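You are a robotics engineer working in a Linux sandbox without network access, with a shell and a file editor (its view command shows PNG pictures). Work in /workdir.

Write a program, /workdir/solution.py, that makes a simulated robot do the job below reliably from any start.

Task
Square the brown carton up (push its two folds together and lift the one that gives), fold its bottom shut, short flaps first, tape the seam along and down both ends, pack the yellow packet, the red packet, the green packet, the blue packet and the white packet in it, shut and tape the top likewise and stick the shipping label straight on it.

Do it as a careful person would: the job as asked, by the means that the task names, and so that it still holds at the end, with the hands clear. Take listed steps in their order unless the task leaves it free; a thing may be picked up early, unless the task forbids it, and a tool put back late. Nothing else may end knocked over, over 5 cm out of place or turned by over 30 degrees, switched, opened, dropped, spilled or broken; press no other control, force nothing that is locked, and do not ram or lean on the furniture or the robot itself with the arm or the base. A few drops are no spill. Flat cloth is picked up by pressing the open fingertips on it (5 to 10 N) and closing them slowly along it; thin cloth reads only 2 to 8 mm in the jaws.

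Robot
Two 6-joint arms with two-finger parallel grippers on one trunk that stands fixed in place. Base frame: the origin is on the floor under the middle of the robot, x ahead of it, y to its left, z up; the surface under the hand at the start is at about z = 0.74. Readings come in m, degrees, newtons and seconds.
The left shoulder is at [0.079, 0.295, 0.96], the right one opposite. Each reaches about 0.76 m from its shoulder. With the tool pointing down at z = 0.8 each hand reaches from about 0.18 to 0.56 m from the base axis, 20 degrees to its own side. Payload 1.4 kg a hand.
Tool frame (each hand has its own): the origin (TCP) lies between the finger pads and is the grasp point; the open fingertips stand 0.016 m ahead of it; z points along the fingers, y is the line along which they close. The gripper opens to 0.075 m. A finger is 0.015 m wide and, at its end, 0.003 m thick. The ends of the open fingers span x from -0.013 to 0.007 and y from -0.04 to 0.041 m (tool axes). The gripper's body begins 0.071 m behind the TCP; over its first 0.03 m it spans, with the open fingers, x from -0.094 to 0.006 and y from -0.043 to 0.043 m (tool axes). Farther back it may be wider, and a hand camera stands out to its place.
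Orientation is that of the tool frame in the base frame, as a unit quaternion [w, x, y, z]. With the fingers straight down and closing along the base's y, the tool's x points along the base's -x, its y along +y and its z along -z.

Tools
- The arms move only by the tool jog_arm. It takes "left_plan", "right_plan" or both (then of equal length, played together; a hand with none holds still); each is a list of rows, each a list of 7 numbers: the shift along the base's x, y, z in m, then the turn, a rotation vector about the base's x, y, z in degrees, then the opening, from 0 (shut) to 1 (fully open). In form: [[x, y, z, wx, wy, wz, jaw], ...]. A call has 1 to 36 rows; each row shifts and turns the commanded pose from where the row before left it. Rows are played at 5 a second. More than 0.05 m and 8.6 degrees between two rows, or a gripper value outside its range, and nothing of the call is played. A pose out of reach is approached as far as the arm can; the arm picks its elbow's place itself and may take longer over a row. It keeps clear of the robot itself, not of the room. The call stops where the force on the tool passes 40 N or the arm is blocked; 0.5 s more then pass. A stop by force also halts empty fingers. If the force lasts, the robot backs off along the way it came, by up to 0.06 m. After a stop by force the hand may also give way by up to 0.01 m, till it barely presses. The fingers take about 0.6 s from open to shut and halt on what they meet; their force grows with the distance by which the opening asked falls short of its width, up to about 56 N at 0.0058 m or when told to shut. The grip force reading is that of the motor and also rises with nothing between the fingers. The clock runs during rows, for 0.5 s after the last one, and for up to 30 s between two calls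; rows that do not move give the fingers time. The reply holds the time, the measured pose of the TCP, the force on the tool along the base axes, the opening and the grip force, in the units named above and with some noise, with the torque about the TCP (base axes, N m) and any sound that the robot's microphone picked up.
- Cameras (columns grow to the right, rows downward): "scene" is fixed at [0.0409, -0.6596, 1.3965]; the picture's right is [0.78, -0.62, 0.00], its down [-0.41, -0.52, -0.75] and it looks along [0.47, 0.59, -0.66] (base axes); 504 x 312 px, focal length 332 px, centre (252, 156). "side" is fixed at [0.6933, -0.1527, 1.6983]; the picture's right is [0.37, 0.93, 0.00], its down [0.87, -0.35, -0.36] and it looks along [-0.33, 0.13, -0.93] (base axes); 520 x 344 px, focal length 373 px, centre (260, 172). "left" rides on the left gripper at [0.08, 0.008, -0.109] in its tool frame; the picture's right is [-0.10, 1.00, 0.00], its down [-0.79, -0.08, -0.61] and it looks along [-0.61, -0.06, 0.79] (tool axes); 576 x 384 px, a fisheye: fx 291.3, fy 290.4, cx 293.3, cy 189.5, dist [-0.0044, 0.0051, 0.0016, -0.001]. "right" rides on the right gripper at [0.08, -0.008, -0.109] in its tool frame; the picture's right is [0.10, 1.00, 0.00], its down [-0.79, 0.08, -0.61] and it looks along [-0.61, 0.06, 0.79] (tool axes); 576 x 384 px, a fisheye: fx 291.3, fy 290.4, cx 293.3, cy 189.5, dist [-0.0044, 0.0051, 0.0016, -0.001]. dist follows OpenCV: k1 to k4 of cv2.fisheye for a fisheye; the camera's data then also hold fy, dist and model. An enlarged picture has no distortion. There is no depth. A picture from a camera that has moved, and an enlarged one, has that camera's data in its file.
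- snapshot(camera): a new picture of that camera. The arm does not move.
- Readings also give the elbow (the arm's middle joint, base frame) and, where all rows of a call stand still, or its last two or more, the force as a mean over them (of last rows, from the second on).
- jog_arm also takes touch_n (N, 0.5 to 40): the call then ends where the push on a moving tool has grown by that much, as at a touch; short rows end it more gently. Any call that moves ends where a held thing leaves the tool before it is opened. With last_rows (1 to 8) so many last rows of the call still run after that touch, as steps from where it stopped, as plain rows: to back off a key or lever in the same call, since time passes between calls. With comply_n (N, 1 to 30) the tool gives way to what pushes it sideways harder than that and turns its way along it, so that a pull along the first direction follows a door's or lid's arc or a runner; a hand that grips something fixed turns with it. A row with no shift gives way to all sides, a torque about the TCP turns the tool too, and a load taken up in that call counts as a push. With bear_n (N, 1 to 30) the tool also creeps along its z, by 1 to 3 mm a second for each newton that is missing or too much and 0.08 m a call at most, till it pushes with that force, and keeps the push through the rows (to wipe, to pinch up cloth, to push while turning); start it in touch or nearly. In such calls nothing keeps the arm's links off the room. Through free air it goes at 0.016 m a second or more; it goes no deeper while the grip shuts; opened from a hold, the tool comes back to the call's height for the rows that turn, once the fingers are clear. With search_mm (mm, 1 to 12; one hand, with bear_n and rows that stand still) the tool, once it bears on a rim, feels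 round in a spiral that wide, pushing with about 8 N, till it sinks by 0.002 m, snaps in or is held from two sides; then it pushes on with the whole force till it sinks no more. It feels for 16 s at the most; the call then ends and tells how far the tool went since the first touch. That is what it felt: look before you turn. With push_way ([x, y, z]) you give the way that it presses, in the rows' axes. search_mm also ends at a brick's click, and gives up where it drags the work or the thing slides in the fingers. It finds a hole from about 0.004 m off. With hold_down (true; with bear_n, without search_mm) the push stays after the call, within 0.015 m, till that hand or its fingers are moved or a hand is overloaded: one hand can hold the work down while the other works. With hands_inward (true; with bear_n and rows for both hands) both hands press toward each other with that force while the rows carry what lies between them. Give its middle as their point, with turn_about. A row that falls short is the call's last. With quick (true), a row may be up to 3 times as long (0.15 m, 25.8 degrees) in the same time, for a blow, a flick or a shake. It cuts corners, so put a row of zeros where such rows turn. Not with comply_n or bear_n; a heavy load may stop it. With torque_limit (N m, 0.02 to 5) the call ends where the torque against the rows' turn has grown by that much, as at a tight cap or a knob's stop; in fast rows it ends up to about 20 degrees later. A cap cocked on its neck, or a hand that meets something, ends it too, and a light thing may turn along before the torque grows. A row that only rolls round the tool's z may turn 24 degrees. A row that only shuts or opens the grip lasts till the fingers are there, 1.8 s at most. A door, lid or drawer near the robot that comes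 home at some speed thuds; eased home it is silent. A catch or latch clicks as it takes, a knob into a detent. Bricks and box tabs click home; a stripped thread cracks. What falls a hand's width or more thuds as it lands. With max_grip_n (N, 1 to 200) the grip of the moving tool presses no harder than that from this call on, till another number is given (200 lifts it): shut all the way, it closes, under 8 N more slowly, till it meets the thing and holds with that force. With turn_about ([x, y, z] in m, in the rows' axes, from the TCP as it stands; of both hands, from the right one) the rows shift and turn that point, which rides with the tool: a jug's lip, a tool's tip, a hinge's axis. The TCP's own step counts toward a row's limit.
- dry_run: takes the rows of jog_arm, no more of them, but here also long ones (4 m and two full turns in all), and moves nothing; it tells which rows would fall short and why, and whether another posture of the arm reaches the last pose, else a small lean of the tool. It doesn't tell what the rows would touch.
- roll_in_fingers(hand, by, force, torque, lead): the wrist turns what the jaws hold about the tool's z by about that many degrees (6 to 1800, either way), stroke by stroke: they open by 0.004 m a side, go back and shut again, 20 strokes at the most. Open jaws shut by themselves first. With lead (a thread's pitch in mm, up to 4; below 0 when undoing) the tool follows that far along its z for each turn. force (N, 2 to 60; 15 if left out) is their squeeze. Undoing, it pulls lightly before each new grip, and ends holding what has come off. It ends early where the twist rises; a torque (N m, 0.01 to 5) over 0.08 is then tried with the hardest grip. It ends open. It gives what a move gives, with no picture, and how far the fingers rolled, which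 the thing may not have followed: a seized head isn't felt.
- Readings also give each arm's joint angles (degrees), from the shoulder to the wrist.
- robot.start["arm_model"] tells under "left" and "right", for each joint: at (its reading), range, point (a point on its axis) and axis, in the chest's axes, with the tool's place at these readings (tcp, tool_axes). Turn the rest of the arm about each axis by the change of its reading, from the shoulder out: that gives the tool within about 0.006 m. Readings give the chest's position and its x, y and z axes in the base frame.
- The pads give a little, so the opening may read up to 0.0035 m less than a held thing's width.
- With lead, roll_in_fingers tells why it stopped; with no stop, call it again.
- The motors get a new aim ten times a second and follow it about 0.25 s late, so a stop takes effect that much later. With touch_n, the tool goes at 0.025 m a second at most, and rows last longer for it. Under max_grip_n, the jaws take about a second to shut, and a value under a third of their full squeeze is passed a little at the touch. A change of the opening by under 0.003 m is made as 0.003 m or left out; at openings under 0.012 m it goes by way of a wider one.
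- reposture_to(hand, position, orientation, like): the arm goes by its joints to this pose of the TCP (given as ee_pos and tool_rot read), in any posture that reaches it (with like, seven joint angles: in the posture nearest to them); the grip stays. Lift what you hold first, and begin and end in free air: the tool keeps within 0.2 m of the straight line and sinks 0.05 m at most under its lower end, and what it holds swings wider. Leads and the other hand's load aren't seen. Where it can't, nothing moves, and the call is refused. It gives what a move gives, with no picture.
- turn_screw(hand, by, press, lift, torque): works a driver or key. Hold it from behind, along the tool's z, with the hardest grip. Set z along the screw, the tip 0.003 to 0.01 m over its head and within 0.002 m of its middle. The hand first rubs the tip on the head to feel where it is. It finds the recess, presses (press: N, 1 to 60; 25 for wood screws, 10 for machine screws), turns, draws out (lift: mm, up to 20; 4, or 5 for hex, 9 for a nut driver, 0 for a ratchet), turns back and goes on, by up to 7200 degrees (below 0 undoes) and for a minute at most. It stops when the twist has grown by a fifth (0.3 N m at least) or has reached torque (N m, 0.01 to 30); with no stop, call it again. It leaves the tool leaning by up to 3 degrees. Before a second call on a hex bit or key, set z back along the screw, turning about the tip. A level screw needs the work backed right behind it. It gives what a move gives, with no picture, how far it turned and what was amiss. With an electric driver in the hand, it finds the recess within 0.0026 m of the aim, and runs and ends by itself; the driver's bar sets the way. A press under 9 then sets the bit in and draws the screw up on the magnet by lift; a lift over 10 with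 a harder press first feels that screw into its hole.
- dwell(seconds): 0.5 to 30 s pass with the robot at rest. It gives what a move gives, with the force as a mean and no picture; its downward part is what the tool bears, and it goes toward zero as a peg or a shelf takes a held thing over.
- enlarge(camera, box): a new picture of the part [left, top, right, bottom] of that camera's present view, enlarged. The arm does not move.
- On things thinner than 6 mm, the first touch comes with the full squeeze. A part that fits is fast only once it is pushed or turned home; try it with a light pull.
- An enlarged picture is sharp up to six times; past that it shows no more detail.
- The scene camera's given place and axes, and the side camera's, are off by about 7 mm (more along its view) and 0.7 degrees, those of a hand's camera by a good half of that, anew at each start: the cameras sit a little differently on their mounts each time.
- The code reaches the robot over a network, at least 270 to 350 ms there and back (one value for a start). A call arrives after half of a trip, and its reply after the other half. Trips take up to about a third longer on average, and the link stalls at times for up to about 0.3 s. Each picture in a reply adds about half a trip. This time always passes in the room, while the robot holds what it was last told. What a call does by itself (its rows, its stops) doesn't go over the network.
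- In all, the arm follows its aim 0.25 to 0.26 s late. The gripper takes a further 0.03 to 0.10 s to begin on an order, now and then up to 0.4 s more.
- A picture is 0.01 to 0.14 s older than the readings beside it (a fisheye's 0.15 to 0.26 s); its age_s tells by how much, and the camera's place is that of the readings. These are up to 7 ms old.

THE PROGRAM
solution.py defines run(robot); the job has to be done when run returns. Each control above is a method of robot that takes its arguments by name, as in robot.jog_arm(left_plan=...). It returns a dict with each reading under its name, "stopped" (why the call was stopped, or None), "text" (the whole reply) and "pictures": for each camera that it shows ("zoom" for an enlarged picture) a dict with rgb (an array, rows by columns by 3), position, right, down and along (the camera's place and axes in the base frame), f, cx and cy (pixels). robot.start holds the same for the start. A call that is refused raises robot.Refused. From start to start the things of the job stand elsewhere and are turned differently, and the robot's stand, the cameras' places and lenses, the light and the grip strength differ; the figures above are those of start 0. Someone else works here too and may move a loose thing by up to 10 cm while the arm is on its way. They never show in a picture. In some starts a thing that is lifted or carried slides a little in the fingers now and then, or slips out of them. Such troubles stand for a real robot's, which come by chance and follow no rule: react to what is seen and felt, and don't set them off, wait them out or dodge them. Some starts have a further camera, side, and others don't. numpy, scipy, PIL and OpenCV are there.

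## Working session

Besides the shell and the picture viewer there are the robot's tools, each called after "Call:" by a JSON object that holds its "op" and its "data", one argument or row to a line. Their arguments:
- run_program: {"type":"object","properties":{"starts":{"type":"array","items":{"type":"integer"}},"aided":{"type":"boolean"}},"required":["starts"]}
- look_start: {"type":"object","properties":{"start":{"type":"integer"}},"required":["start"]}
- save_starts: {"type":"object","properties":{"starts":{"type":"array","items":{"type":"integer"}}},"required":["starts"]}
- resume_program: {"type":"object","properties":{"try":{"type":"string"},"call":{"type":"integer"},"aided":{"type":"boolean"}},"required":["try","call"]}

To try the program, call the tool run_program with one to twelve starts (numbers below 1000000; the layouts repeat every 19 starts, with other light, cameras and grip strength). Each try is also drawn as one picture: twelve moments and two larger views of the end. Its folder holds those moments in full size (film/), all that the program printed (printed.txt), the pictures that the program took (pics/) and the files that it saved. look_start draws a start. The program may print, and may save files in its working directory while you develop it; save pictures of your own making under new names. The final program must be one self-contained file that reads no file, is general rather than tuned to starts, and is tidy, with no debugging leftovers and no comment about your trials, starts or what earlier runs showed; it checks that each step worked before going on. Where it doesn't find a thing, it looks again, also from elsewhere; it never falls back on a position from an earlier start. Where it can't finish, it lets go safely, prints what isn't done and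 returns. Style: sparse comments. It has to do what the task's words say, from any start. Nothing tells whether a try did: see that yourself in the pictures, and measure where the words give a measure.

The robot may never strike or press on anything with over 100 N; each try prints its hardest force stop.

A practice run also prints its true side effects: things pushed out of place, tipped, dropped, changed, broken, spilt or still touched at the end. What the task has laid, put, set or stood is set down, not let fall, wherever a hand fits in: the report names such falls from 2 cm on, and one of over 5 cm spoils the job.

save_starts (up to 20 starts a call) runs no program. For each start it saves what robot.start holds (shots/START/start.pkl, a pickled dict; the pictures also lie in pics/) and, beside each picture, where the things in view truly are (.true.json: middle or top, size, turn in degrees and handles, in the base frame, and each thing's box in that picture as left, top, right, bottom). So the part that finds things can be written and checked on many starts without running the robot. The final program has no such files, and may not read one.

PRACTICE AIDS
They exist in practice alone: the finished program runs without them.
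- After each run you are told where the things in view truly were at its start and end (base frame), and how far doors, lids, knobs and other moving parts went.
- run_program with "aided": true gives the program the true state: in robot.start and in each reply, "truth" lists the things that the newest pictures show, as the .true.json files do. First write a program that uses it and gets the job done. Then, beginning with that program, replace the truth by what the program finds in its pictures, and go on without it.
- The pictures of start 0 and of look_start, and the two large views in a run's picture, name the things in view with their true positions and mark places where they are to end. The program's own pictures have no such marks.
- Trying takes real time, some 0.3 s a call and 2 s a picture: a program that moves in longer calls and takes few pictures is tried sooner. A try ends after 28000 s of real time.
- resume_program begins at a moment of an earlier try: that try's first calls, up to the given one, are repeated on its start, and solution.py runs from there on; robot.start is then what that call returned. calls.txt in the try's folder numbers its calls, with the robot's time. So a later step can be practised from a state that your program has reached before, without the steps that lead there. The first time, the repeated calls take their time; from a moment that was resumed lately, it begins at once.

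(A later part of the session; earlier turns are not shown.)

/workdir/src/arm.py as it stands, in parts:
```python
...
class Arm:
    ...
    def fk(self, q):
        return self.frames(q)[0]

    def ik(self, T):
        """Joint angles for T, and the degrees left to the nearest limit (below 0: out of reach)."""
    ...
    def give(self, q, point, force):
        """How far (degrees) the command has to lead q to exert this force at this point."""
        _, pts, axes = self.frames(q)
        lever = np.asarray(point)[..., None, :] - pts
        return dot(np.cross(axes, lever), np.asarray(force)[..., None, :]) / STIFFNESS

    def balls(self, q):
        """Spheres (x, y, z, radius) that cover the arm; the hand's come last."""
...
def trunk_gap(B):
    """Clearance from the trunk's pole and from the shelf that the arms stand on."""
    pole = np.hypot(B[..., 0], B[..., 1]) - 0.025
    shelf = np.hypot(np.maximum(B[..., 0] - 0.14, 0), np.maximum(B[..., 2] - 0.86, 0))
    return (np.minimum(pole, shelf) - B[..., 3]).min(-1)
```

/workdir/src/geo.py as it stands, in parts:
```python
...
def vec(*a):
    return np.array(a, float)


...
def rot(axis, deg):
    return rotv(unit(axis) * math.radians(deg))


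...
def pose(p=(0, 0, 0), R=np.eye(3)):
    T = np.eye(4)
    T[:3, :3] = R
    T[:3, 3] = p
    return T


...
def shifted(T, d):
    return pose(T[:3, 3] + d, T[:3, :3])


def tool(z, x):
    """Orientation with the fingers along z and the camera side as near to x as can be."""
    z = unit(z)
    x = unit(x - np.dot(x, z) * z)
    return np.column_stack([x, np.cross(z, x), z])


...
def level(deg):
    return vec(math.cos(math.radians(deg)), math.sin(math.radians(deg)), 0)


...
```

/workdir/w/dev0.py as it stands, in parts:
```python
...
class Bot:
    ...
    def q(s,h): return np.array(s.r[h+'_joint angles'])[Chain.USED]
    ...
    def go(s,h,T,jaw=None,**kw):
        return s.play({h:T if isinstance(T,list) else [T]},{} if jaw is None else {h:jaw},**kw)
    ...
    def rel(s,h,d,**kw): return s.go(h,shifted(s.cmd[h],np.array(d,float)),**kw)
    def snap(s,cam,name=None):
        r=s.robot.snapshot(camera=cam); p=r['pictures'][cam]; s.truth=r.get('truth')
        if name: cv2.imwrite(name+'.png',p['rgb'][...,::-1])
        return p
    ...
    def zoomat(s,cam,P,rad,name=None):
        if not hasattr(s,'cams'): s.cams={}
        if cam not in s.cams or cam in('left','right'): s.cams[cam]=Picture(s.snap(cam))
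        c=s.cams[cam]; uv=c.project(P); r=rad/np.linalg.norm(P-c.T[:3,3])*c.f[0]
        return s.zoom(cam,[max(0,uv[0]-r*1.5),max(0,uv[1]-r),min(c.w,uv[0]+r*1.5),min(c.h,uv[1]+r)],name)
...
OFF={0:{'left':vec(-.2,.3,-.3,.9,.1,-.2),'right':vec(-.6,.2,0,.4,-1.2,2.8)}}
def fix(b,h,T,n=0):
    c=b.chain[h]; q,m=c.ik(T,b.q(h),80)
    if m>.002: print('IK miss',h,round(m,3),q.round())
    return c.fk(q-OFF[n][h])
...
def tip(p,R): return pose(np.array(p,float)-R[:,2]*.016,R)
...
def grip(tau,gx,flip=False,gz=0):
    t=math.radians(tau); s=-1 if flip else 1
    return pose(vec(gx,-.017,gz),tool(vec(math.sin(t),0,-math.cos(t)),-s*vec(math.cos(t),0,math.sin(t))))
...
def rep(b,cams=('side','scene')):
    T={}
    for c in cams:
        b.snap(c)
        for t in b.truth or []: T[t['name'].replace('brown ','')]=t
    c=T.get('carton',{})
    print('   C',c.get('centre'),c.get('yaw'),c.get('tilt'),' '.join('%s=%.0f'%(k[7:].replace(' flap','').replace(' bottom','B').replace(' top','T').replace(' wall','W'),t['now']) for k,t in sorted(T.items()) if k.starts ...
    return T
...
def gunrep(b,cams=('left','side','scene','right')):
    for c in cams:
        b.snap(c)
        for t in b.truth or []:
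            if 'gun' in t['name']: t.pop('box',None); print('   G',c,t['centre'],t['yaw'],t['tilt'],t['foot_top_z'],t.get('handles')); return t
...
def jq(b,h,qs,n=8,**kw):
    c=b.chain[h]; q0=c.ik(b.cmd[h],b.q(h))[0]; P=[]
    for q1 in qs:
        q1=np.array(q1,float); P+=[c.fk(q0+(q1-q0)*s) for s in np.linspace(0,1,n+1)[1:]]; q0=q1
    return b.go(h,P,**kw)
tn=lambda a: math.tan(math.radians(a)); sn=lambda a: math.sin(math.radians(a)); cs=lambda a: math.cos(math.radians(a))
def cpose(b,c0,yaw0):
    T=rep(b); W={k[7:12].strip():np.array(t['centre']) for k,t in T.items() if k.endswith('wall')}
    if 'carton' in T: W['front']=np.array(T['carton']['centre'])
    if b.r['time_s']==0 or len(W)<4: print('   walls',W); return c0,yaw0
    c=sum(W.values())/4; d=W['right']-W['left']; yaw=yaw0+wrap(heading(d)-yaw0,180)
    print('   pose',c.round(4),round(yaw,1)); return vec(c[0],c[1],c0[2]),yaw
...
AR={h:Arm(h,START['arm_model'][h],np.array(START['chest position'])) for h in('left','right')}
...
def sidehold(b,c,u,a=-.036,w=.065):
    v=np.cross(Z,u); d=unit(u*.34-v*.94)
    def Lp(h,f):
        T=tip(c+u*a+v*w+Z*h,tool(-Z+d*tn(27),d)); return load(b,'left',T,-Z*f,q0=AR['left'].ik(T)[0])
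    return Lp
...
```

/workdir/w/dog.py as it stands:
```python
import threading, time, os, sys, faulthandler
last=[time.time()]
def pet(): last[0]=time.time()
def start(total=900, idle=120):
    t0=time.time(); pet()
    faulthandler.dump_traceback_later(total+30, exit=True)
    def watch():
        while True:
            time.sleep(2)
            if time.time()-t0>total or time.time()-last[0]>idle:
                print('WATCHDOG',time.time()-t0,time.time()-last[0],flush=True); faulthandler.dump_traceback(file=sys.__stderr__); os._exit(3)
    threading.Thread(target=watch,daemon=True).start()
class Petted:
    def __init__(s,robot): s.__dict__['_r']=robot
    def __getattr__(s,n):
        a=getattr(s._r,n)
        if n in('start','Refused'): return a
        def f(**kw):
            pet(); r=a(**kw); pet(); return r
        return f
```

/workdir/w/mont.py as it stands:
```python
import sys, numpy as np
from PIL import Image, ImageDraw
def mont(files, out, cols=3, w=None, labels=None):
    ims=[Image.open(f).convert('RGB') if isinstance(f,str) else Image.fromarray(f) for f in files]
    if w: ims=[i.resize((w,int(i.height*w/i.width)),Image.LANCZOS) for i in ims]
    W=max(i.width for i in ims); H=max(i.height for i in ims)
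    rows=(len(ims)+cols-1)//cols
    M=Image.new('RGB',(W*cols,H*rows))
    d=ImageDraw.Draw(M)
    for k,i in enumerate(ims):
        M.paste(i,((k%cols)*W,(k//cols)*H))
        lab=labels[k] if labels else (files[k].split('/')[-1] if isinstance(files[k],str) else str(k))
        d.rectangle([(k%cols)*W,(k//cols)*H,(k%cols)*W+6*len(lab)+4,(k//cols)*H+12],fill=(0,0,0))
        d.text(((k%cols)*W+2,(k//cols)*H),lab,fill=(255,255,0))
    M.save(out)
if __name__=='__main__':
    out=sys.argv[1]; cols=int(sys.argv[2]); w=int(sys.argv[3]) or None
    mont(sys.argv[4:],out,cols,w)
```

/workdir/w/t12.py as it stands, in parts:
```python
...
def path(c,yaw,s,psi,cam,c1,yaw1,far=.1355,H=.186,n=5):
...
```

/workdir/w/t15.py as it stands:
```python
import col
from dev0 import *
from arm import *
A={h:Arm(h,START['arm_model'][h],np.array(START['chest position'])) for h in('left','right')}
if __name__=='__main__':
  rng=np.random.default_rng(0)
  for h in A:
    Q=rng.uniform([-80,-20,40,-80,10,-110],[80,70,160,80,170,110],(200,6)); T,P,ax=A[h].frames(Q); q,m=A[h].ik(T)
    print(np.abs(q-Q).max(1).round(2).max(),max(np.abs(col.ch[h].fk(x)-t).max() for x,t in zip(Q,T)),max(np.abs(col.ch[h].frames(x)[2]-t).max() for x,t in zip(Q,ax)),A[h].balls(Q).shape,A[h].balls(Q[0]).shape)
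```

```bash
cd /workdir; d=$(./last); echo $d; cat $d/log.txt | cut -c1-190 ; python3 w/mont.py w/a.png 3 500 $d/b?.png; tail -1 $d/calls.txt
```

```text
/workdir/runs/056_start0
t371 r p[ 0.193 -0.013  1.068] e[  0.   3. -11.] er1.7 F[-0.7 -0.5 -0.5] o0.0218 g56 q[ 94 -28 146 -18 145 -42]
   roller [-0.1457  0.0025 -0.0101] lean 48.0 tq [0.08, 0.22, 0.09] Fl [-3.7  6.3 16.7]
   C [0.313, -0.26, 0.876] -44.0 90 backB=90 backW=90 frontB=90 leftB=90 leftW=90 rightB=90
   >> ['heard: rip']
t374 r p[ 0.205 -0.026  1.068] e[-6. 14. -8.] er7.5 F[-4.4  3.7 -0.2] o0.0218 g56 q[ 92 -30 148 -18 146 -43]
   roller [-0.1255 -0.0031 -0.0097] lean 48.6 tq [0.48, 0.62, -0.04] Fl [-2.4  3.2 13.5]
   C [0.323, -0.269, 0.876] -42.0 90 backB=90 backW=90 frontB=90 leftB=90 leftW=90 rightB=90
   >> ['heard: rip']
t378 r p[ 0.205 -0.026  1.025] e[-5. 14. -6.] er7.0 F[-4.   1.1 -0.9] o0.0218 g56 q[ 92 -25 156 -30 145 -43]
   roller [-0.1259 -0.0026 -0.0517] lean 48.9 tq [0.41, 0.56, -0.08] Fl [-2.6  2.5 14.5]
   C [0.323, -0.269, 0.876] -42.0 90 backB=90 backW=90 frontB=90 leftB=90 leftW=90 rightB=90
t382 r p[ 0.218 -0.036  1.04 ] e[-5. 15. -5.] er7.8 F[-4.7  3.2 -7.4] o0.0218 g56 q[ 87 -31 155 -25 140 -39]
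   roller [-0.1259  0.002  -0.0486] lean 42.6 tq [0.63, 0.53, -0.07] Fl [-3.   2.1 14.2]
   C [0.323, -0.269, 0.876] -42.0 90 backB=90 backW=90 frontB=90 leftB=90 leftW=90 rightB=90
   >> ['heard: snap']
t384 r p[ 0.231 -0.048  1.049] e[-5. 14. -6.] er6.5 F[-4.4  4.1 -6.8] o0.0218 g56 q[ 82 -37 154 -18 134 -34]
   roller [-0.122   0.0017 -0.048 ] lean 37.5 tq [0.58, 0.39, 0.02] Fl [-1.4  2.  14. ]
   C [0.33, -0.273, 0.876] -41.0 90 backB=90 backW=90 frontB=90 leftB=90 leftW=90 rightB=90
t387 r p[ 0.243 -0.059  1.058] e[-7. 16. -6.] er6.5 F[-5.4  3.1 -7.3] o0.0218 g55 q[ 75 -42 153 -13 127 -29]
   roller [-0.1243  0.0046 -0.047 ] lean 31.3 tq [0.5, 0.51, -0.07] Fl [-1.9  1.6 14.2]
   C [0.33, -0.273, 0.876] -41.0 90 backB=90 backW=90 frontB=90 leftB=90 leftW=90 rightB=90
t390 r p[ 0.257 -0.07   1.064] e[-8. 17. -8.] er6.6 F[-3.7  4.3 -8.3] o0.0218 g56 q[ 68 -46 152  -9 118 -24]
   roller [-0.1264  0.0069 -0.0473] lean 25.1 tq [0.67, 0.47, 0.07] Fl [-0.9  2.1 12.9]
   C [0.33, -0.273, 0.876] -41.0 90 backB=90 backW=90 frontB=90 leftB=90 leftW=90 rightB=90
t394 r p[ 0.212 -0.03   1.062] e[ -1.   2. -15.] er2.8 F[ 0.8 -4.5 -9.3] o0.0218 g56 q[ 85 -37 148 -10 133 -26]
   roller [-0.1673  0.0014 -0.0427] lean 31.0 tq [0.05, 0.11, 0.08] Fl [-1.3  1.5 15. ]
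   C [0.33, -0.273, 0.876] -41.0 90 backB=90 backW=90 frontB=90 leftB=90 leftW=90 rightB=90
t401 r p[ 0.479 -0.282  1.173] e[  1.  -2. -11.] er3.5 F[-4.6  3.3 -9.2] o0.0218 g56 q[-16  -4  97  16  30 -21]
   roller [0.1028 0.0018 0.0612] lean 0.5 tq [0.02, -0.06, -0.05] Fl [-1.   1.6 14.3]
   C [0.33, -0.273, 0.876] -41.0 90 backB=90 backW=90 frontB=90 leftB=90 leftW=90 rightB=90
238 403.0 s enlarge
```

View /workdir/w/a.png

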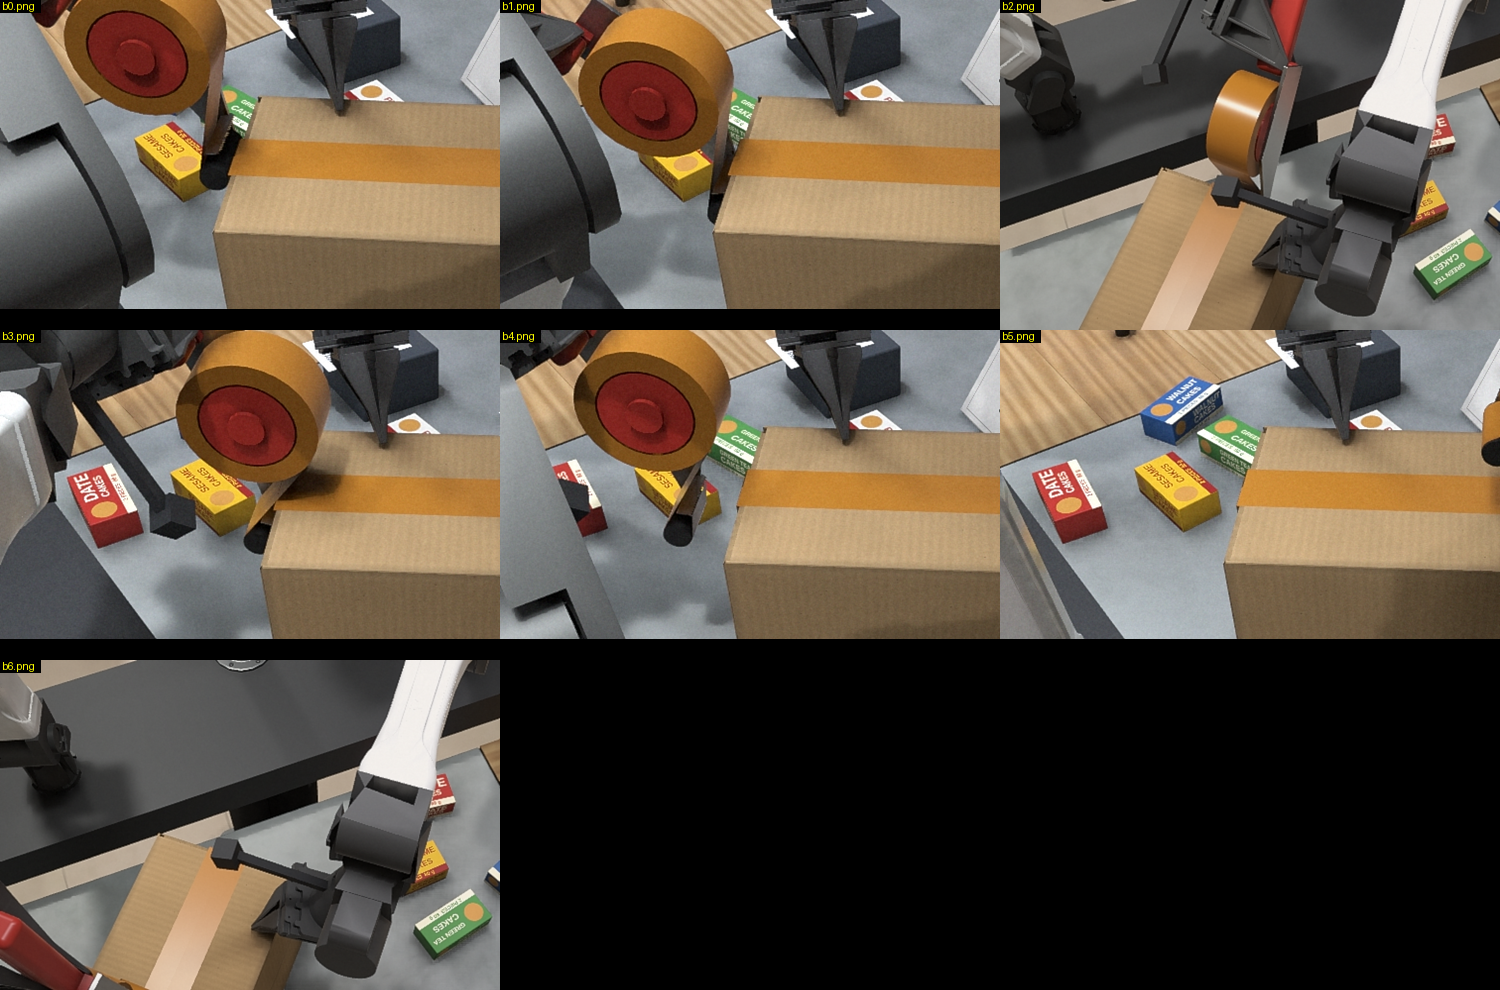

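```bash
cd /workdir
./last; tail -2 runs/056_start0/calls.txt
```

```text
/workdir/runs/056_start0
237 402.5 s enlarge
238 403.0 s enlarge
```

```bash
cd /workdir/w; cat > t18.py <<'E'
from t15 import *
def hand(P,u,s,tilt,fw,half=.1238):
    v=np.cross(Z,u); R=rot(u,fw)@tool(-Z-s*u*tn(tilt),-v); y=R[:,1]*np.sign(R[:,1]@u)*s
    return pose(P+s*u*half-R[:,2]*.014-y*.0375,R)
if __name__=='__main__':
  for name,P,yaw in(('start',(.339,-.262,.914),-41),('start',(.33,-.2,.914),-40),('start',(.31,-.30,.914),-45),('mid',(.34,-.24,.96),-60),('top',(.33,-.21,.99),-75),('top',(.36,-.21,.99),-85),('end',(.47,-.18,.90),-75),('end',(.47,-.2,.90),-85),('end',(.47,-.25,.90),-75)):
    u=level(yaw); o=''
    for h,s in(('left',-1),('right',1)):
      for tilt in(22,30):
        fws=np.arange(-40,75,5); T=np.array([hand(vec(*P),u,s,tilt,f) for f in fws]); q,m=A[h].ik(T); tr=trunk_gap(A[h].balls(q)[:,2:]); k=fws[(m>6)&(tr>.015)]
        o+='  %s%d %s'%(h[0],tilt,(int(k.min()),int(k.max())) if len(k) else '-')
    print(name,P,yaw,o)
E
python3 t18.py
```

```text
start (0.339, -0.262, 0.914) -41   l22 -  l30 -  r22 (25, 60)  r30 -
start (0.33, -0.2, 0.914) -40   l22 -  l30 -  r22 (15, 70)  r30 (40, 60)
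start (0.31, -0.3, 0.914) -45   l22 -  l30 (10, 20)  r22 (25, 50)  r30 -
mid (0.34, -0.24, 0.96) -60   l22 (-40, 70)  l30 (-40, 70)  r22 (20, 70)  r30 (35, 70)
top (0.33, -0.21, 0.99) -75   l22 (-15, 70)  l30 (-40, 70)  r22 (15, 70)  r30 (25, 70)
top (0.36, -0.21, 0.99) -85   l22 (10, 70)  l30 (-5, 70)  r22 (10, 70)  r30 (15, 70)
end (0.47, -0.18, 0.9) -75   l22 (5, 70)  l30 (-5, 70)  r22 (10, 70)  r30 (15, 70)
end (0.47, -0.2, 0.9) -85   l22 (20, 70)  l30 (10, 70)  r22 (5, 70)  r30 (10, 70)
end (0.47, -0.25, 0.9) -75   l22 (25, 70)  l30 (10, 70)  r22 (15, 70)  r30 (20, 70)
```

```bash
cd /workdir/w; cat > t18.py <<'E'
from t15 import *
def hand(P,u,s,tilt,fw,cam=-1,half=.1238):
    v=np.cross(Z,u); R=rot(u,fw)@tool(-Z-s*u*tn(tilt),cam*v); y=R[:,1]*np.sign(R[:,1]@u)*s
    return pose(P+s*u*half-R[:,2]*.014-y*.0375,R)
if __name__=='__main__':
  for name,P,yaw in(('start',(.339,-.262,.875),-41),('start',(.33,-.2,.875),-40),('start',(.31,-.30,.875),-45),('mid',(.34,-.24,.92),-60),('top',(.35,-.21,.96),-70),('top',(.36,-.21,.96),-85),('end',(.44,-.19,.90),-70),('end',(.44,-.2,.90),-85),('end',(.44,-.25,.90),-70)):
    u=level(yaw); o=''
    for h,s,cam in(('left',-1,-1),('left',-1,1),('right',1,-1)):
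      for tilt in(22,30):
        fws=np.arange(-40,95,5); T=np.array([hand(vec(*P),u,s,tilt,f,cam) for f in fws]); q,m=A[h].ik(T); tr=trunk_gap(A[h].balls(q)[:,2:]); k=fws[(m>6)&(tr>.015)]
        o+='  %s%d/%d %s'%(h[0],cam,tilt,(int(k.min()),int(k.max())) if len(k) else '-')
    print(name,P,yaw,o)
E
python3 t18.py
```

```text
start (0.339, -0.262, 0.875) -41   l-1/22 -  l-1/30 -  l1/22 (-40, 5)  l1/30 (-40, 20)  r-1/22 (10, 65)  r-1/30 -
start (0.33, -0.2, 0.875) -40   l-1/22 -  l-1/30 -  l1/22 (-40, 30)  l1/30 (-40, 30)  r-1/22 (5, 75)  r-1/30 (20, 65)
start (0.31, -0.3, 0.875) -45   l-1/22 -  l-1/30 (10, 20)  l1/22 (-40, -5)  l1/30 (-40, 10)  r-1/22 (5, 55)  r-1/30 -
mid (0.34, -0.24, 0.92) -60   l-1/22 (-40, 65)  l-1/30 (-40, 65)  l1/22 (-40, 75)  l1/30 (-40, 70)  r-1/22 (10, 80)  r-1/30 (20, 70)
top (0.35, -0.21, 0.96) -70   l-1/22 (-35, 90)  l-1/30 (-40, 90)  l1/22 (-40, 65)  l1/30 (-40, 50)  r-1/22 (10, 90)  r-1/30 (20, 80)
top (0.36, -0.21, 0.96) -85   l-1/22 (0, 90)  l-1/30 (-10, 90)  l1/22 -  l1/30 -  r-1/22 (5, 80)  r-1/30 (10, 85)
end (0.44, -0.19, 0.9) -70   l-1/22 (-10, 90)  l-1/30 (-30, 90)  l1/22 (-30, 35)  l1/30 (-40, 20)  r-1/22 (10, 85)  r-1/30 (15, 85)
end (0.44, -0.2, 0.9) -85   l-1/22 (10, 90)  l-1/30 (0, 90)  l1/22 -  l1/30 -  r-1/22 (0, 80)  r-1/30 (5, 85)
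end (0.44, -0.25, 0.9) -70   l-1/22 (15, 90)  l-1/30 (-10, 90)  l1/22 (-5, 45)  l1/30 (-30, 30)  r-1/22 (15, 85)  r-1/30 (20, 85)
```

```bash
cd /workdir; cat >> w/dev0.py <<'E'
def putgun(b,G2,gf):
    F=lambda T:fix(b,'right',T)
    jq(b,'right',[AR['right'].ik(shifted(G2@gf,Z*.2))[0]],n=20,turn=6)
    b.go('right',F(shifted(G2@gf,Z*.04)),step=.02,show=False); b.go('right',F(shifted(G2@gf,Z*.001)),step=.008,hold=1); gunrep(b)
    b.go('right',b.cmd['right'],.7,hold=3,show=False)
    b.go('right',F(shifted(G2@gf,Z*.12)),step=.03,show=False); gunrep(b)
def padpose(P,u,s,tilt,fw,cam=-1,half=.1238):
    v=np.cross(Z,u); R=rot(u,fw)@tool(-Z-s*u*tn(tilt),cam*v); y=R[:,1]*np.sign(R[:,1]@u)*s
    return pose(P+s*u*half-R[:,2]*.014-y*.0375,R)
E
cat > solution.py <<'E'
import sys; sys.path.insert(0,'/workdir/w')
from dev0 import *
def run(robot):
    sys.stdout=open('log.txt','w',buffering=1)
    b=Bot(robot,1200,'056_start0')
    gf=grip(10,-.042,True,gz=-.007); b.rel('left',vec(-.02,.04,.05))
    putgun(b,pose(vec(.354,-.495,.769),rot(Z,40)),gf)
    c,yaw=cpose(b,vec(.387,-.207,.929),-41); u=level(yaw); v=np.cross(Z,u)
    P0=c-v*.074-Z*.018
    def hands(P,yaw,k,out=0,f=0):
        u=level(yaw); o={}
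        for h,s,tilt,fw,cam in(('left',-1,30,10-30*k,1),('right',1,24,50-30*k,-1)):
            T=padpose(P,u,s,tilt,fw,cam,.1238+out); q,m=AR[h].ik(T)
            if m<3: print('miss',h,m,q.round())
            o[h]=AR[h].fk(q-OFF[0][h]+AR[h].give(q,P+s*u*.124,-s*u*f+Z*.1*f))
        return o
    def play(L,**kw): b.play({h:[x[h] for x in L] for h in('left','right')},**kw)
    H=hands(P0+Z*.05-v*.02,yaw,0,.03)
    jq(b,'left',[[55,5,100,45,90,60],[60,5,100,45,90,-40],AR['left'].ik(H['left'])[0]],n=10,jaw=1); b.snap('left','b0')
    jq(b,'right',[[-30,10,100,60,85,-30],AR['right'].ik(H['right'])[0]],n=12,jaw=1); b.snap('right','b1')
    play([hands(P0,yaw,0,.02),hands(P0,yaw,0,.004)],step=.012); rep(b); print('=====')
    play([hands(P0,yaw,0,0,5)],step=.006,turn=3); rep(b); b.zoomat('side',c,.2,'b2')
    P1=vec(.345,-.21,.995)
    for ks in((.1,.2,.3),(.4,.5,.6),(.7,.8,.9,1)):
        play([hands(P0+(P1-P0)*k,yaw+(-72-yaw)*k,k,0,5) for k in ks],step=.012,turn=4); rep(b)
    b.zoomat('scene',c,.22,'b3'); b.zoomat('side',c,.22,'b4')
E
cd w; python3 fake0.py 0; grep -i "miss\|reach" /tmp/fk/log.txt | head -20
```

```text
miss left -1.4521854437106407 [ 83.  57.  25.  80. 117. -54.]
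miss right -10.80896323276923 [ -29.   33.   71.   99.   40. -100.]
   >> ['right hand out of reach: row 1 miss 0.004 q [-29.  27.  78.  88.  52. -85.]']
```

```bash
cd /workdir; cat runs/026_start0/solution.py; cd w; cat > t18b.py <<'E'
from t18 import *
for name,P,yaw in(('start',(.32,-.22,.875),-75),('start',(.30,-.22,.875),-85),('start',(.30,-.27,.875),-75),('start',(.30,-.27,.875),-85),('top',(.35,-.21,.965),-75),('top',(.35,-.26,.965),-75),('end',(.44,-.19,.90),-75),('end',(.44,-.25,.90),-80)):
    u=level(yaw); o=''
    for h,s,cam in(('left',-1,-1),('right',1,-1)):
      for tilt in(22,30):
        fws=np.arange(-40,95,5); T=np.array([hand(vec(*P),u,s,tilt,f,cam) for f in fws]); q,m=A[h].ik(T); B=A[h].balls(q); tr=trunk_gap(B[:,2:]); k=fws[(m>6)&(tr>.015)]
        o+='  %s%d/%d %s'%(h[0],cam,tilt,(int(k.min()),int(k.max())) if len(k) else '-')
    print(name,P,yaw,o)
E
python3 t18b.py
```

```text
import sys; sys.path.insert(0,'/workdir/w')
from dev0 import *
def run(robot):
    sys.stdout=open('log.txt','w',buffering=1)
    b=Bot(robot,600,'018_start0')
    b.jaw={'left':0,'right':1}
    def sand(c,yaw,half,z):
        u=level(yaw); v=np.cross(Z,u); p=vec(c[0],c[1],z)
        R=tool(-Z-u*.3,-u)
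        return fix(b,'left',tip(p-u*(half+.003),tool(-Z+u*.7,-v))),fix(b,'right',pose(p+u*half-R@vec(.006,0,.016),R))
    c=vec(.397,-.202,0)
    b.go2(shifted(b.cmd['left'],vec(0,.0,.05)),shifted(b.cmd['right'],vec(0,0,.05)))
    b.go2(*sand(c,-83,.16,.9)); b.go2(*sand(c,-83,.16,.82)); b.go2(*sand(c,-83,.12,.82),step=.01,hold=1); short(b)
    P=[sand(c+s*vec(-.01,.08,0),-83-22*s,.12,.82) for s in np.linspace(0,1,12)]
    b.go2([p[0] for p in P],[p[1] for p in P],hold=1); T=short(b)
    c=c+vec(-.01,.08,0)
    b.go2(*sand(c,-105,.16,.82),step=.02); b.go2(*sand(c,-105,.17,.9)); T=short(b)
    b.zoomat('side',c+Z*.83,.25,'a0')
    c=np.array(T['carton']['centre'])+Z*.087 if b.r['time_s']>100 else c+Z*.829; u=level(T['carton']['yaw'] if b.r['time_s']>100 else -105); v=np.cross(Z,u)
    def sq(c,half,al):
        out=[]
        for h,sg in(('left',1),('right',-1)):
            z=unit(sg*u+v*.15-Z*.33); R=rot(z,-sg*al)@tool(z,-v)
            out.append(fix(b,h,tip(c-sg*u*half,R)))
        return out
    def go(seq,**kw):
        P=[sq(*s) for s in seq]; b.go2([p[0] for p in P],[p[1] for p in P],**kw)
    b.jaw={'left':0,'right':0}
    a0=-45
    go([(c+Z*.06,.17,a0)]); go([(c,.15,a0)]); short(b); b.zoomat('side',c,.25,'a1')
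    go([(c,.118,a0)],step=.006,hold=2); short(b)
    go([(c+Z*.04,.118,a0)],step=.008,hold=2); short(b); b.zoomat('scene',c,.25,'a2')
start (0.32, -0.22, 0.875) -75   l-1/22 (-40, 50)  l-1/30 (-40, 50)  r-1/22 (-10, 75)  r-1/30 (-5, 80)
start (0.3, -0.22, 0.875) -85   l-1/22 (-30, 50)  l-1/30 (-40, 50)  r-1/22 (-20, 50)  r-1/30 (-15, 50)
start (0.3, -0.27, 0.875) -75   l-1/22 (-40, 50)  l-1/30 (-40, 50)  r-1/22 (-10, 80)  r-1/30 (-5, 70)
start (0.3, -0.27, 0.875) -85   l-1/22 (-15, 50)  l-1/30 (-35, 50)  r-1/22 (-15, 50)  r-1/30 (-10, 50)
top (0.35, -0.21, 0.965) -75   l-1/22 (-20, 90)  l-1/30 (-40, 90)  r-1/22 (10, 85)  r-1/30 (15, 85)
top (0.35, -0.26, 0.965) -75   l-1/22 (10, 90)  l-1/30 (-25, 90)  r-1/22 (15, 85)  r-1/30 (25, 80)
end (0.44, -0.19, 0.9) -75   l-1/22 (0, 90)  l-1/30 (-15, 90)  r-1/22 (5, 85)  r-1/30 (10, 85)
end (0.44, -0.25, 0.9) -80   l-1/22 (20, 90)  l-1/30 (5, 90)  r-1/22 (5, 85)  r-1/30 (10, 85)
```

```bash
cd /workdir; cat >> w/dev0.py <<'E'
def cmdof(h,T,p=None,f=None):
    q,m=AR[h].ik(T)
    if m<3: print('miss',h,round(float(m)),q.round())
    return AR[h].fk(q-OFF[0][h]+(0 if f is None else AR[h].give(q,p,f)))
def play2(b,L,**kw): return b.play({h:[x[h] for x in L] for h in('left','right')},**kw)
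def jq2(b,H,n=12,**kw):
    P={}
    for h in H:
        q0=AR[h].ik(b.cmd[h])[0]; q1=AR[h].ik(H[h])[0]; P[h]=[AR[h].fk(q0+(q1-q0)*s) for s in np.linspace(0,1,n+1)[1:]]
    return b.play(P,**kw)
def sandwich(b,c,yaw,c1,yaw1,z,zup):
    def sand(c,yaw,half,z):
        u=level(yaw); v=np.cross(Z,u); p=vec(c[0],c[1],z); R=tool(-Z-u*.15,-u)
        return dict(left=cmdof('left',tip(p-u*(half+.003),tool(-Z+u*.7,-v))),right=cmdof('right',pose(p+u*half-R@vec(.006,0,.016),R)))
    jq2(b,sand(c,yaw,.155,zup),jaw={'left':0,'right':1}); play2(b,[sand(c,yaw,.15,z),sand(c,yaw,.135,z)],show=False); play2(b,[sand(c,yaw,.121,z)],step=.008)
    play2(b,[sand(c+s*(c1-c),yaw+(yaw1-yaw)*s,.121,z) for s in np.linspace(0,1,12)],hold=1)
    play2(b,[sand(c1,yaw1,.15,z),sand(c1,yaw1,.155,zup)],step=.02,show=False)
E
cat > solution.py <<'E'
import sys; sys.path.insert(0,'/workdir/w')
from dev0 import *
def run(robot):
    sys.stdout=open('log.txt','w',buffering=1)
    b=Bot(robot,1200,'056_start0')
    gf=grip(10,-.042,True,gz=-.007); b.rel('left',vec(-.02,.04,.05))
    putgun(b,pose(vec(.354,-.495,.769),rot(Z,40)),gf)
    c,yaw=cpose(b,vec(.387,-.207,.929),-41)
    jq(b,'right',[[-30,10,100,60,85,-30]],n=12,jaw=1)
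    c1=vec(.39,-.2,.929); sandwich(b,c,yaw,c1,-76,.86,.95); b.snap('left','b0'); b.snap('right','b1')
    c,yaw=cpose(b,c1,-76); u=level(yaw); v=np.cross(Z,u)
    P0=c-v*.074-Z*.045
    def hands(P,fw,out=0,f=0):
        return {h:cmdof(h,padpose(P,u,s,30,fw,-1,.1238+out),P+s*u*.124,-s*u*f+Z*.1*f) for h,s in(('left',-1),('right',1))}
    jq2(b,hands(P0+Z*.05-v*.02,45,.035),jaw={'left':1,'right':1})
    play2(b,[hands(P0,45,.02),hands(P0,45,.004)],step=.012); rep(b); print('=====')
    play2(b,[hands(P0,45,0,5)],step=.006,turn=3); rep(b); b.zoomat('side',c,.2,'b2')
    P1=vec(P0[0],P0[1],.97)
    for ks in((.1,.2,.3),(.4,.5,.6),(.7,.8,.9,1)):
        play2(b,[hands(P0+(P1-P0)*k,45-20*k,0,5) for k in ks],step=.012,turn=4); rep(b)
    b.zoomat('scene',c,.22,'b3')
    for an in((5,10,15,20),(25,30),(35,40,42)):
        play2(b,[hands(vec(P0[0],P0[1],.742)+.217*(v*sn(a)+Z*cs(a)),25,0,5) for a in an],step=.015); rep(b)
    b.zoomat('side',c,.22,'b4'); P2=vec(P0[0],P0[1],.742)+.217*(v*sn(42)+Z*cs(42))
    play2(b,[hands(P2,25,.004),hands(P2+Z*.005,25,.025),hands(P2+Z*.06,25,.035)],step=.012); rep(b); b.zoomat('scene',c,.22,'b5')
E
cd w; python3 fake0.py 0; grep -i "miss\|reach" /tmp/fk/log.txt | head -20
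```

```text
miss right -42 [ -7.  64.  14. 109.  85.  34.]
   >> ['right hand out of reach: row 8 miss 0.025 q [-14.  46.  42.  88.  86.  11.]']
miss right -4 [-6. 66. 29. 92. 85. 34.]
miss right 3 [-5. 59. 43. 85. 85. 35.]
   >> ['right hand out of reach: row 4 miss 0.005 q [-7. 60. 36. 88. 87. 28.]']
```

```bash
cd /workdir; python3 - <<'E'
s=open('w/dev0.py').read()
s=s.replace("p=vec(c[0],c[1],z); R=tool(-Z-u*.15,-u)\n","p=vec(c[0],c[1],z); R=next((R for R in (tool(-Z-u*tn(t),-u) for t in range(8,-30,-2)) if AR['right'].ik(pose(p+u*half-R@vec(.006,0,.016),R))[1]>7))\n")
open('w/dev0.py','w').write(s)
E
sed -i 's/sandwich(b,c,yaw,c1,-76,.86,.95)/sandwich(b,c,yaw,c1,-76,.88,.945)/' solution.py; cd w; python3 fake0.py 0; grep -i "miss\|reach" /tmp/fk/log.txt | head -20
```

```text
(no output)
```

Call:
{"op": "resume_program", "data": {
  "try": "056_start0",
  "call": 238,
  "aided": true
}}

```text
start 0: the program ran to its end; ended at 481 s after 55 calls; force stops 0; side effects: none; picture: runs/057_start0/film.png
truly, at the start (base frame, m): brown carton middle [0.377, -0.099, 0.742], turned -89.0 degrees; yellow packet middle [0.328, 0.108, 0.757], turned 93.0 degrees; brown carton inside top [0.332, -0.1, 0.828], turned -89.0 degrees; red packet middle [0.227, 0.166, 0.757], turned 83.0 degrees; green packet middle [0.424, 0.13, 0.757], turned -78.0 degrees; blue packet middle [0.408, 0.246, 0.757], turned 23.0 degrees; white packet middle [0.558, 0.033, 0.757], turned -92.0 degrees; shipping label middle [0.582, 0.194, 0.815], turned -97.0 degrees; brown carton left bottom flap middle [0.286, -0.066, 0.749], turned to 0.0 degrees (shut 90.0, open 0.0); brown carton front bottom flap middle [0.283, -0.101, 0.742], turned to 0.0 degrees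 (shut 90.0, open 0.0); brown carton left wall middle [0.376, -0.064, 0.749], turned to 2.0 degrees (shut 90.0, open 0.0); brown carton back bottom flap middle [0.286, -0.271, 0.752], turned to 0.0 degrees (shut 90.0, open 0.0); brown carton left top flap middle [0.466, -0.062, 0.749], turned to 0.0 degrees (shut 90.0, open 0.0); label feeder middle [0.608, 0.191, 0.777], turned -97.0 degrees; brown carton front top flap middle [0.471, -0.097, 0.742], turned to 0.0 degrees (shut 90.0, open 0.0); brown carton back wall middle [0.38, -0.269, 0.752], turned to 178.0 degrees (shut 90.0, open 0.0)
truly, at the end (base frame, m): brown carton middle [0.376, -0.206, 0.915], turned -69.0 degrees; yellow packet middle [0.328, 0.108, 0.757], turned 93.0 degrees; brown carton inside top [0.418, -0.19, 0.829], turned -69.0 degrees; red packet middle [0.227, 0.166, 0.757], turned 83.0 degrees; green packet middle [0.424, 0.13, 0.757], turned -78.0 degrees; blue packet middle [0.408, 0.246, 0.757], turned 23.0 degrees; white packet middle [0.558, 0.033, 0.757], turned -92.0 degrees; shipping label middle [0.582, 0.194, 0.815], turned -97.0 degrees; brown carton left bottom flap middle [0.392, -0.116, 0.829], turned to 89.9 degrees (shut 90.0, open 0.0); brown carton front bottom flap middle [0.423, -0.188, 0.872], turned to 90.2 degrees (shut 90.0, open 0.0); brown carton right bottom flap middle [0.448, -0.263, 0.828], turned to 89.9 degrees (shut 90.0, open 0.0); brown carton right wall middle [0.42, -0.32, 0.828], turned to 89.6 degrees (shut 90.0, open 0.0); brown carton left wall middle [0.333, -0.092, 0.828], turned to 89.6 degrees (shut 90.0, open 0.0); brown carton front top flap middle [0.289, -0.239, 0.915], turned to 0.8 degrees (shut 90.0, open 0.0); brown carton right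 top flap middle [0.336, -0.352, 0.829], turned to 0.0 degrees (shut 90.0, open 0.0); brown carton left top flap middle [0.249, -0.125, 0.828], turned to 1.1 degrees (shut 90.0, open 0.0)
truly, parts that move: brown carton left bottom flap turns from 90 (shut) to 0 (open) degrees: 0 at the start, 0 to 90 on the way, 89.9 at the end; brown carton front bottom flap turns from 90 (shut) to 0 (open) degrees: 0 at the start, 0 to 90.3 on the way, 90.2 at the end; brown carton left wall turns from 90 (shut) to 0 (open) degrees: 2 at the start, 2 to 89.7 on the way, 89.6 at the end; brown carton back bottom flap turns from 90 (shut) to 0 (open) degrees: 0 at the start, 0 to 90.3 on the way, 90.2 at the end; brown carton left top flap turns from 90 (shut) to 0 (open) degrees: 0 at the start, 0 to 1.1 on the way, 1.1 at the end; brown carton front top flap turns from 90 (shut) to 0 (open) degrees: 0 at the start, 0 to 0.8 on the way, 0.8 at the end; brown carton back wall turns from 90 (shut) to 0 (open) degrees: 178 at the start, 90.3 to 178 on the way, 90.3 at the end; brown carton right bottom flap turns from 90 (shut) to 0 (open) degrees: 90 at the start, 89.9 to 90 on the way, 89.9 at the end
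```

```bash
cd /workdir; d=$(./last); echo $d; cat $d/log.txt | cut -c1-170 ; python3 w/mont.py w/a.png 3 500 $d/b?.png; tail -1 $d/calls.txt
```

```text
/workdir/runs/057_start0
t405 l p[ 0.38  -0.067  0.969] e[ 0. -3.  0.] er1.0 F[ 6.9 -4.8  1.7] o0.0000 g0 q[ 37  41  57  76  69 106]
t414 r p[ 0.331 -0.537  0.959] e[-2. -2. -3.] er2.4 F[-3.4  5.7 -7.5] o0.0218 g56 q[-52  18  90  72  82  87]
t419 r p[ 0.334 -0.533  0.764] e[2. 2. 2.] er0.3 F[-2.7  0.6  3.3] o0.0218 g56 q[-51  36 112  31  81  85]
   G left [0.355, -0.496, 0.769] 40.0 0 [0.74, 0.799] [[0.294, -0.57, 0.77]]
   G left [0.355, -0.496, 0.769] 40.0 0 [0.74, 0.798] [[0.294, -0.57, 0.769]]
   C [0.326, -0.248, 0.876] -39.0 90 backB=90 backW=90 frontB=90 leftB=90 leftW=90 rightB=90
   walls {'back': array([ 0.436, -0.113,  0.876]), 'left': array([ 0.287, -0.104,  0.876]), 'front': array([ 0.326, -0.248,  0.876])}
t430 r p[ 0.338 -0.463  0.946] e[ 4.  4. -2.] er1.7 F[ 4.3 -2.6 -1.3] o0.0748 g0 q[-29  10 100  59  85 -28]
t434 l p[ 0.254 -0.095  0.955] e[-6.  5. -5.] er2.5 F[ 3.6 -5.1  1.1] o0.0000 g0 q[ 62   8 111  29 101 107]
t434 r p[ 0.51  -0.305  0.963] e[3. 6. 0.] er1.8 F[-10.7   0.1  -4.3] o0.0748 g0 q[-1 43 48 80 97 34]
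t437 l p[ 0.283 -0.118  0.895] e[-2.  4. -1.] er0.9 F[-2.8  5.9  0.7] o0.0000 g0 q[ 61  18 113  14 101 107]
t437 r p[ 0.483 -0.291  0.893] e[-0.  1. -3.] er0.8 F[12.  -1.7  0.9] o0.0748 g0 q[-2 49 56 79 89 35]
t440 l p[ 0.359 -0.069  0.894] e[ 1.  4. -1.] er1.7 F[-7.3  6.  -0.5] o0.0000 g0 q[ 40  27 100  22  72  60]
t440 r p[ 0.42  -0.326  0.892] e[-1.  0. -3.] er1.5 F[ 7.3 -1.7  0. ] o0.0748 g0 q[-12  29  89  65  85  60]
   C [0.32, -0.218, 0.876] -73.0 90 backB=90 frontB=90 leftB=90 leftW=90 rightB=90 rightW=90
   walls {'left': array([ 0.369, -0.077,  0.876]), 'right': array([ 0.439, -0.31 ,  0.876]), 'front': array([ 0.32 , -0.218,  0.876])}
t450 l p[ 0.241 -0.1    0.953] e[-3.  2. -5.] er1.6 F[ 2.  -6.3  0.6] o0.0748 g0 q[ 74   8 113  18 125  61]
t450 r p[ 0.309 -0.358  0.952] e[-2.  2. -2.] er2.4 F[ 3.4 -4.   1.3] o0.0748 g0 q[-37  -2 120  62  40 -65]
t452 l p[ 0.271 -0.123  0.908] e[-0.  3. -0.] er0.7 F[-2.   7.3  0.7] o0.0748 g0 q[ 71  18 113   6 125  59]
t452 r p[ 0.323 -0.322  0.904] e[-1.  2.  1.] er0.3 F[ 2.5 -5.7 -0.5] o0.0748 g0 q[-29  -4 133  40  39 -54]
   C [0.32, -0.218, 0.876] -73.0 90 frontB=90 leftB=90 leftW=90 rightB=90 rightW=90
=====
t455 l p[ 0.269 -0.133  0.913] e[-0. 15. -7.] er3.6 F[-2.7 11.7  1.4] o0.0750 g2 q[ 72  19 112   6 125  60]
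t455 r p[ 0.323 -0.314  0.905] e[ 6. -9. -5.] er4.3 F[ 3.7 -7.8 -0.3] o0.0750 g1 q[-27  -4 134  38  39 -52]
   C [0.321, -0.218, 0.876] -73.0 90 frontB=90 leftB=90 leftW=90 rightB=90 rightW=90
t459 l p[ 0.271 -0.132  0.936] e[ -2.  15. -12.] er4.1 F[-1.1  3.  -4.5] o0.0750 g1 q[ 70  17 106  15 119  62]
t459 r p[ 0.333 -0.31   0.936] e[14. -7. -2.] er5.1 F[-0.7 -2.7 -2.1] o0.0750 g0 q[-24  -4 126  47  41 -49]
   C [0.321, -0.216, 0.897] -71.0 97 frontB=90 leftB=90 leftW=90 rightB=90 rightW=90
t461 l p[ 0.274 -0.131  0.965] e[ -2.  15. -12.] er4.3 F[-1.4  2.3 -3.5] o0.0750 g1 q[ 67  16  99  25 113  63]
t461 r p[ 0.336 -0.31   0.963] e[14. -7. -3.] er5.5 F[-2.8 -0.1 -2.7] o0.0750 g0 q[-22  -2 116  58  46 -47]
   C [0.319, -0.217, 0.924] -71.0 108 frontB=90 leftB=90 leftW=90 rightB=90 rightW=90
t464 l p[ 0.28  -0.14   1.011] e[-1.  5. -2.] er1.3 F[-3.1  6.8 -3.3] o0.0748 g0 q[ 63  16  88  35 103  66]
t464 r p[ 0.328 -0.302  1.   ] e[ 3.  0. -3.] er1.2 F[-5.1  2.3 -3.3] o0.0748 g0 q[-19   2 102  74  49 -42]
   C [0.382, -0.203, 0.915] -70.0 180 frontB=90 leftB=90 leftW=90 rightB=90 rightW=90
t469 l p[ 0.35  -0.124  0.987] e[-2.  4. -2.] er1.5 F[-5.1  6.3 -2.1] o0.0748 g0 q[54 22 87 30 97 60]
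t469 r p[ 0.394 -0.278  0.978] e[-3.  3. -1.] er0.1 F[-6.5  1.2 -1.5] o0.0748 g0 q[-12  14  94  66  49 -34]
   C [0.382, -0.203, 0.915] -70.0 180 frontB=90 leftB=90 leftW=90 rightB=90 rightW=90
t472 l p[ 0.383 -0.116  0.971] e[-2.  4. -2.] er1.5 F[-5.9  7.2 -1. ] o0.0748 g0 q[50 25 86 27 94 56]
t472 r p[ 0.428 -0.268  0.964] e[-3.  4.  1.] er0.1 F[-7.1  1.4 -2. ] o0.0748 g0 q[ -9  21  88  63  49 -31]
   C [0.382, -0.203, 0.915] -70.0 180 frontB=90 leftB=90 leftW=90 rightB=90 rightW=90
t475 l p[ 0.421 -0.107  0.945] e[ 0.  5. -2.] er1.2 F[-5.3  6.1  0.3] o0.0748 g0 q[45 30 84 23 91 52]
t475 r p[ 0.472 -0.253  0.946] e[ 6.  8. 10.] er3.4 F[-6.   0.6  7. ] o0.0745 g0 q[ -7  29  82  57  47 -28]
   C [0.41, -0.193, 0.921] -70.0 170 backB=90 frontB=90 leftB=90 leftW=90 rightB=90 rightW=90
t479 l p[ 0.417 -0.058  0.992] e[ 3.  1. -2.] er1.0 F[-0.4 -0.4 -3.7] o0.0748 g0 q[42 22 84 34 92 49]
t479 r p[ 0.484 -0.31   0.992] e[3. 6. 2.] er1.4 F[-8.   4.  -3.7] o0.0748 g0 q[-12  34  62  75  53 -33]
   C [0.376, -0.206, 0.915] -69.0 180 frontB=90 leftB=90 leftW=90 rightB=90 rightW=90
293 480.5 s enlarge
```

View /workdir/w/a.png

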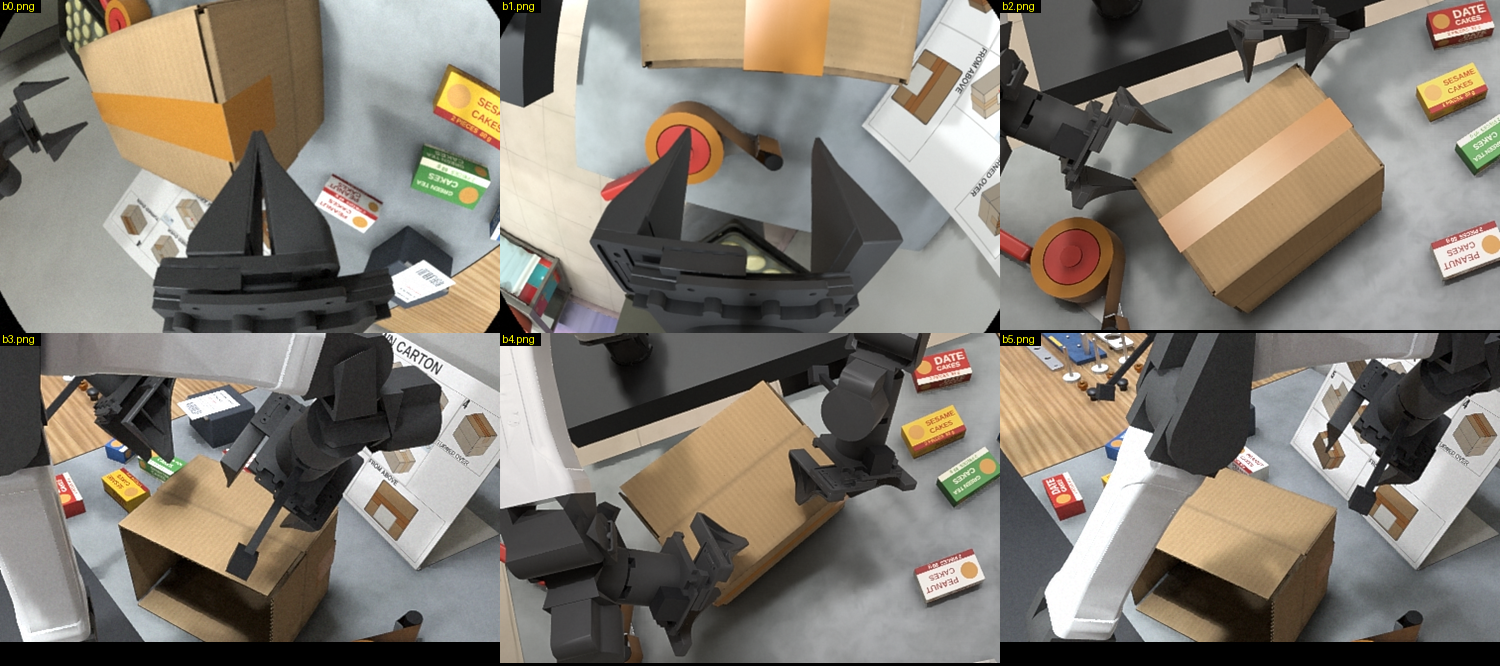

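```bash
cd /workdir; python3 - <<'E'
s=open('w/dev0.py').read()
s=s.replace("    if b.r['time_s']==0 or len(W)<4: print('   walls',W); return c0,yaw0\n","""    if b.r['time_s']==0: return c0,yaw0
    if len(W)<4:
        yaw=T['carton']['yaw']; c=W['front']+np.cross(Z,level(yaw))*.0865*np.sign(np.cross(Z,level(yaw))@(c0-W['front'])); print('   pose~',c.round(4),yaw); return vec(c[0],c[1],c0[2]),yaw
""")
open('w/dev0.py','w').write(s)
s=open('solution.py').read()
a=s.index("    gf=grip"); e=s.index("    c,yaw=cpose(b,c1,-76)")
s=s[:a]+"    c1=vec(.39,-.2,.929)\n"+s[e:]
s=s.replace("056_start0","057_start0")
open('solution.py','w').write(s)
E
grep -n "44[0-9]\.\|45[0-1]\." runs/057_start0/calls.txt
```

```text
254:254 440.1 s jog_arm
255:255 442.2 s jog_arm
256:256 442.5 s snapshot
257:257 443.0 s snapshot
258:258 443.5 s snapshot
259:259 444.1 s snapshot
260:260 449.9 s jog_arm
```

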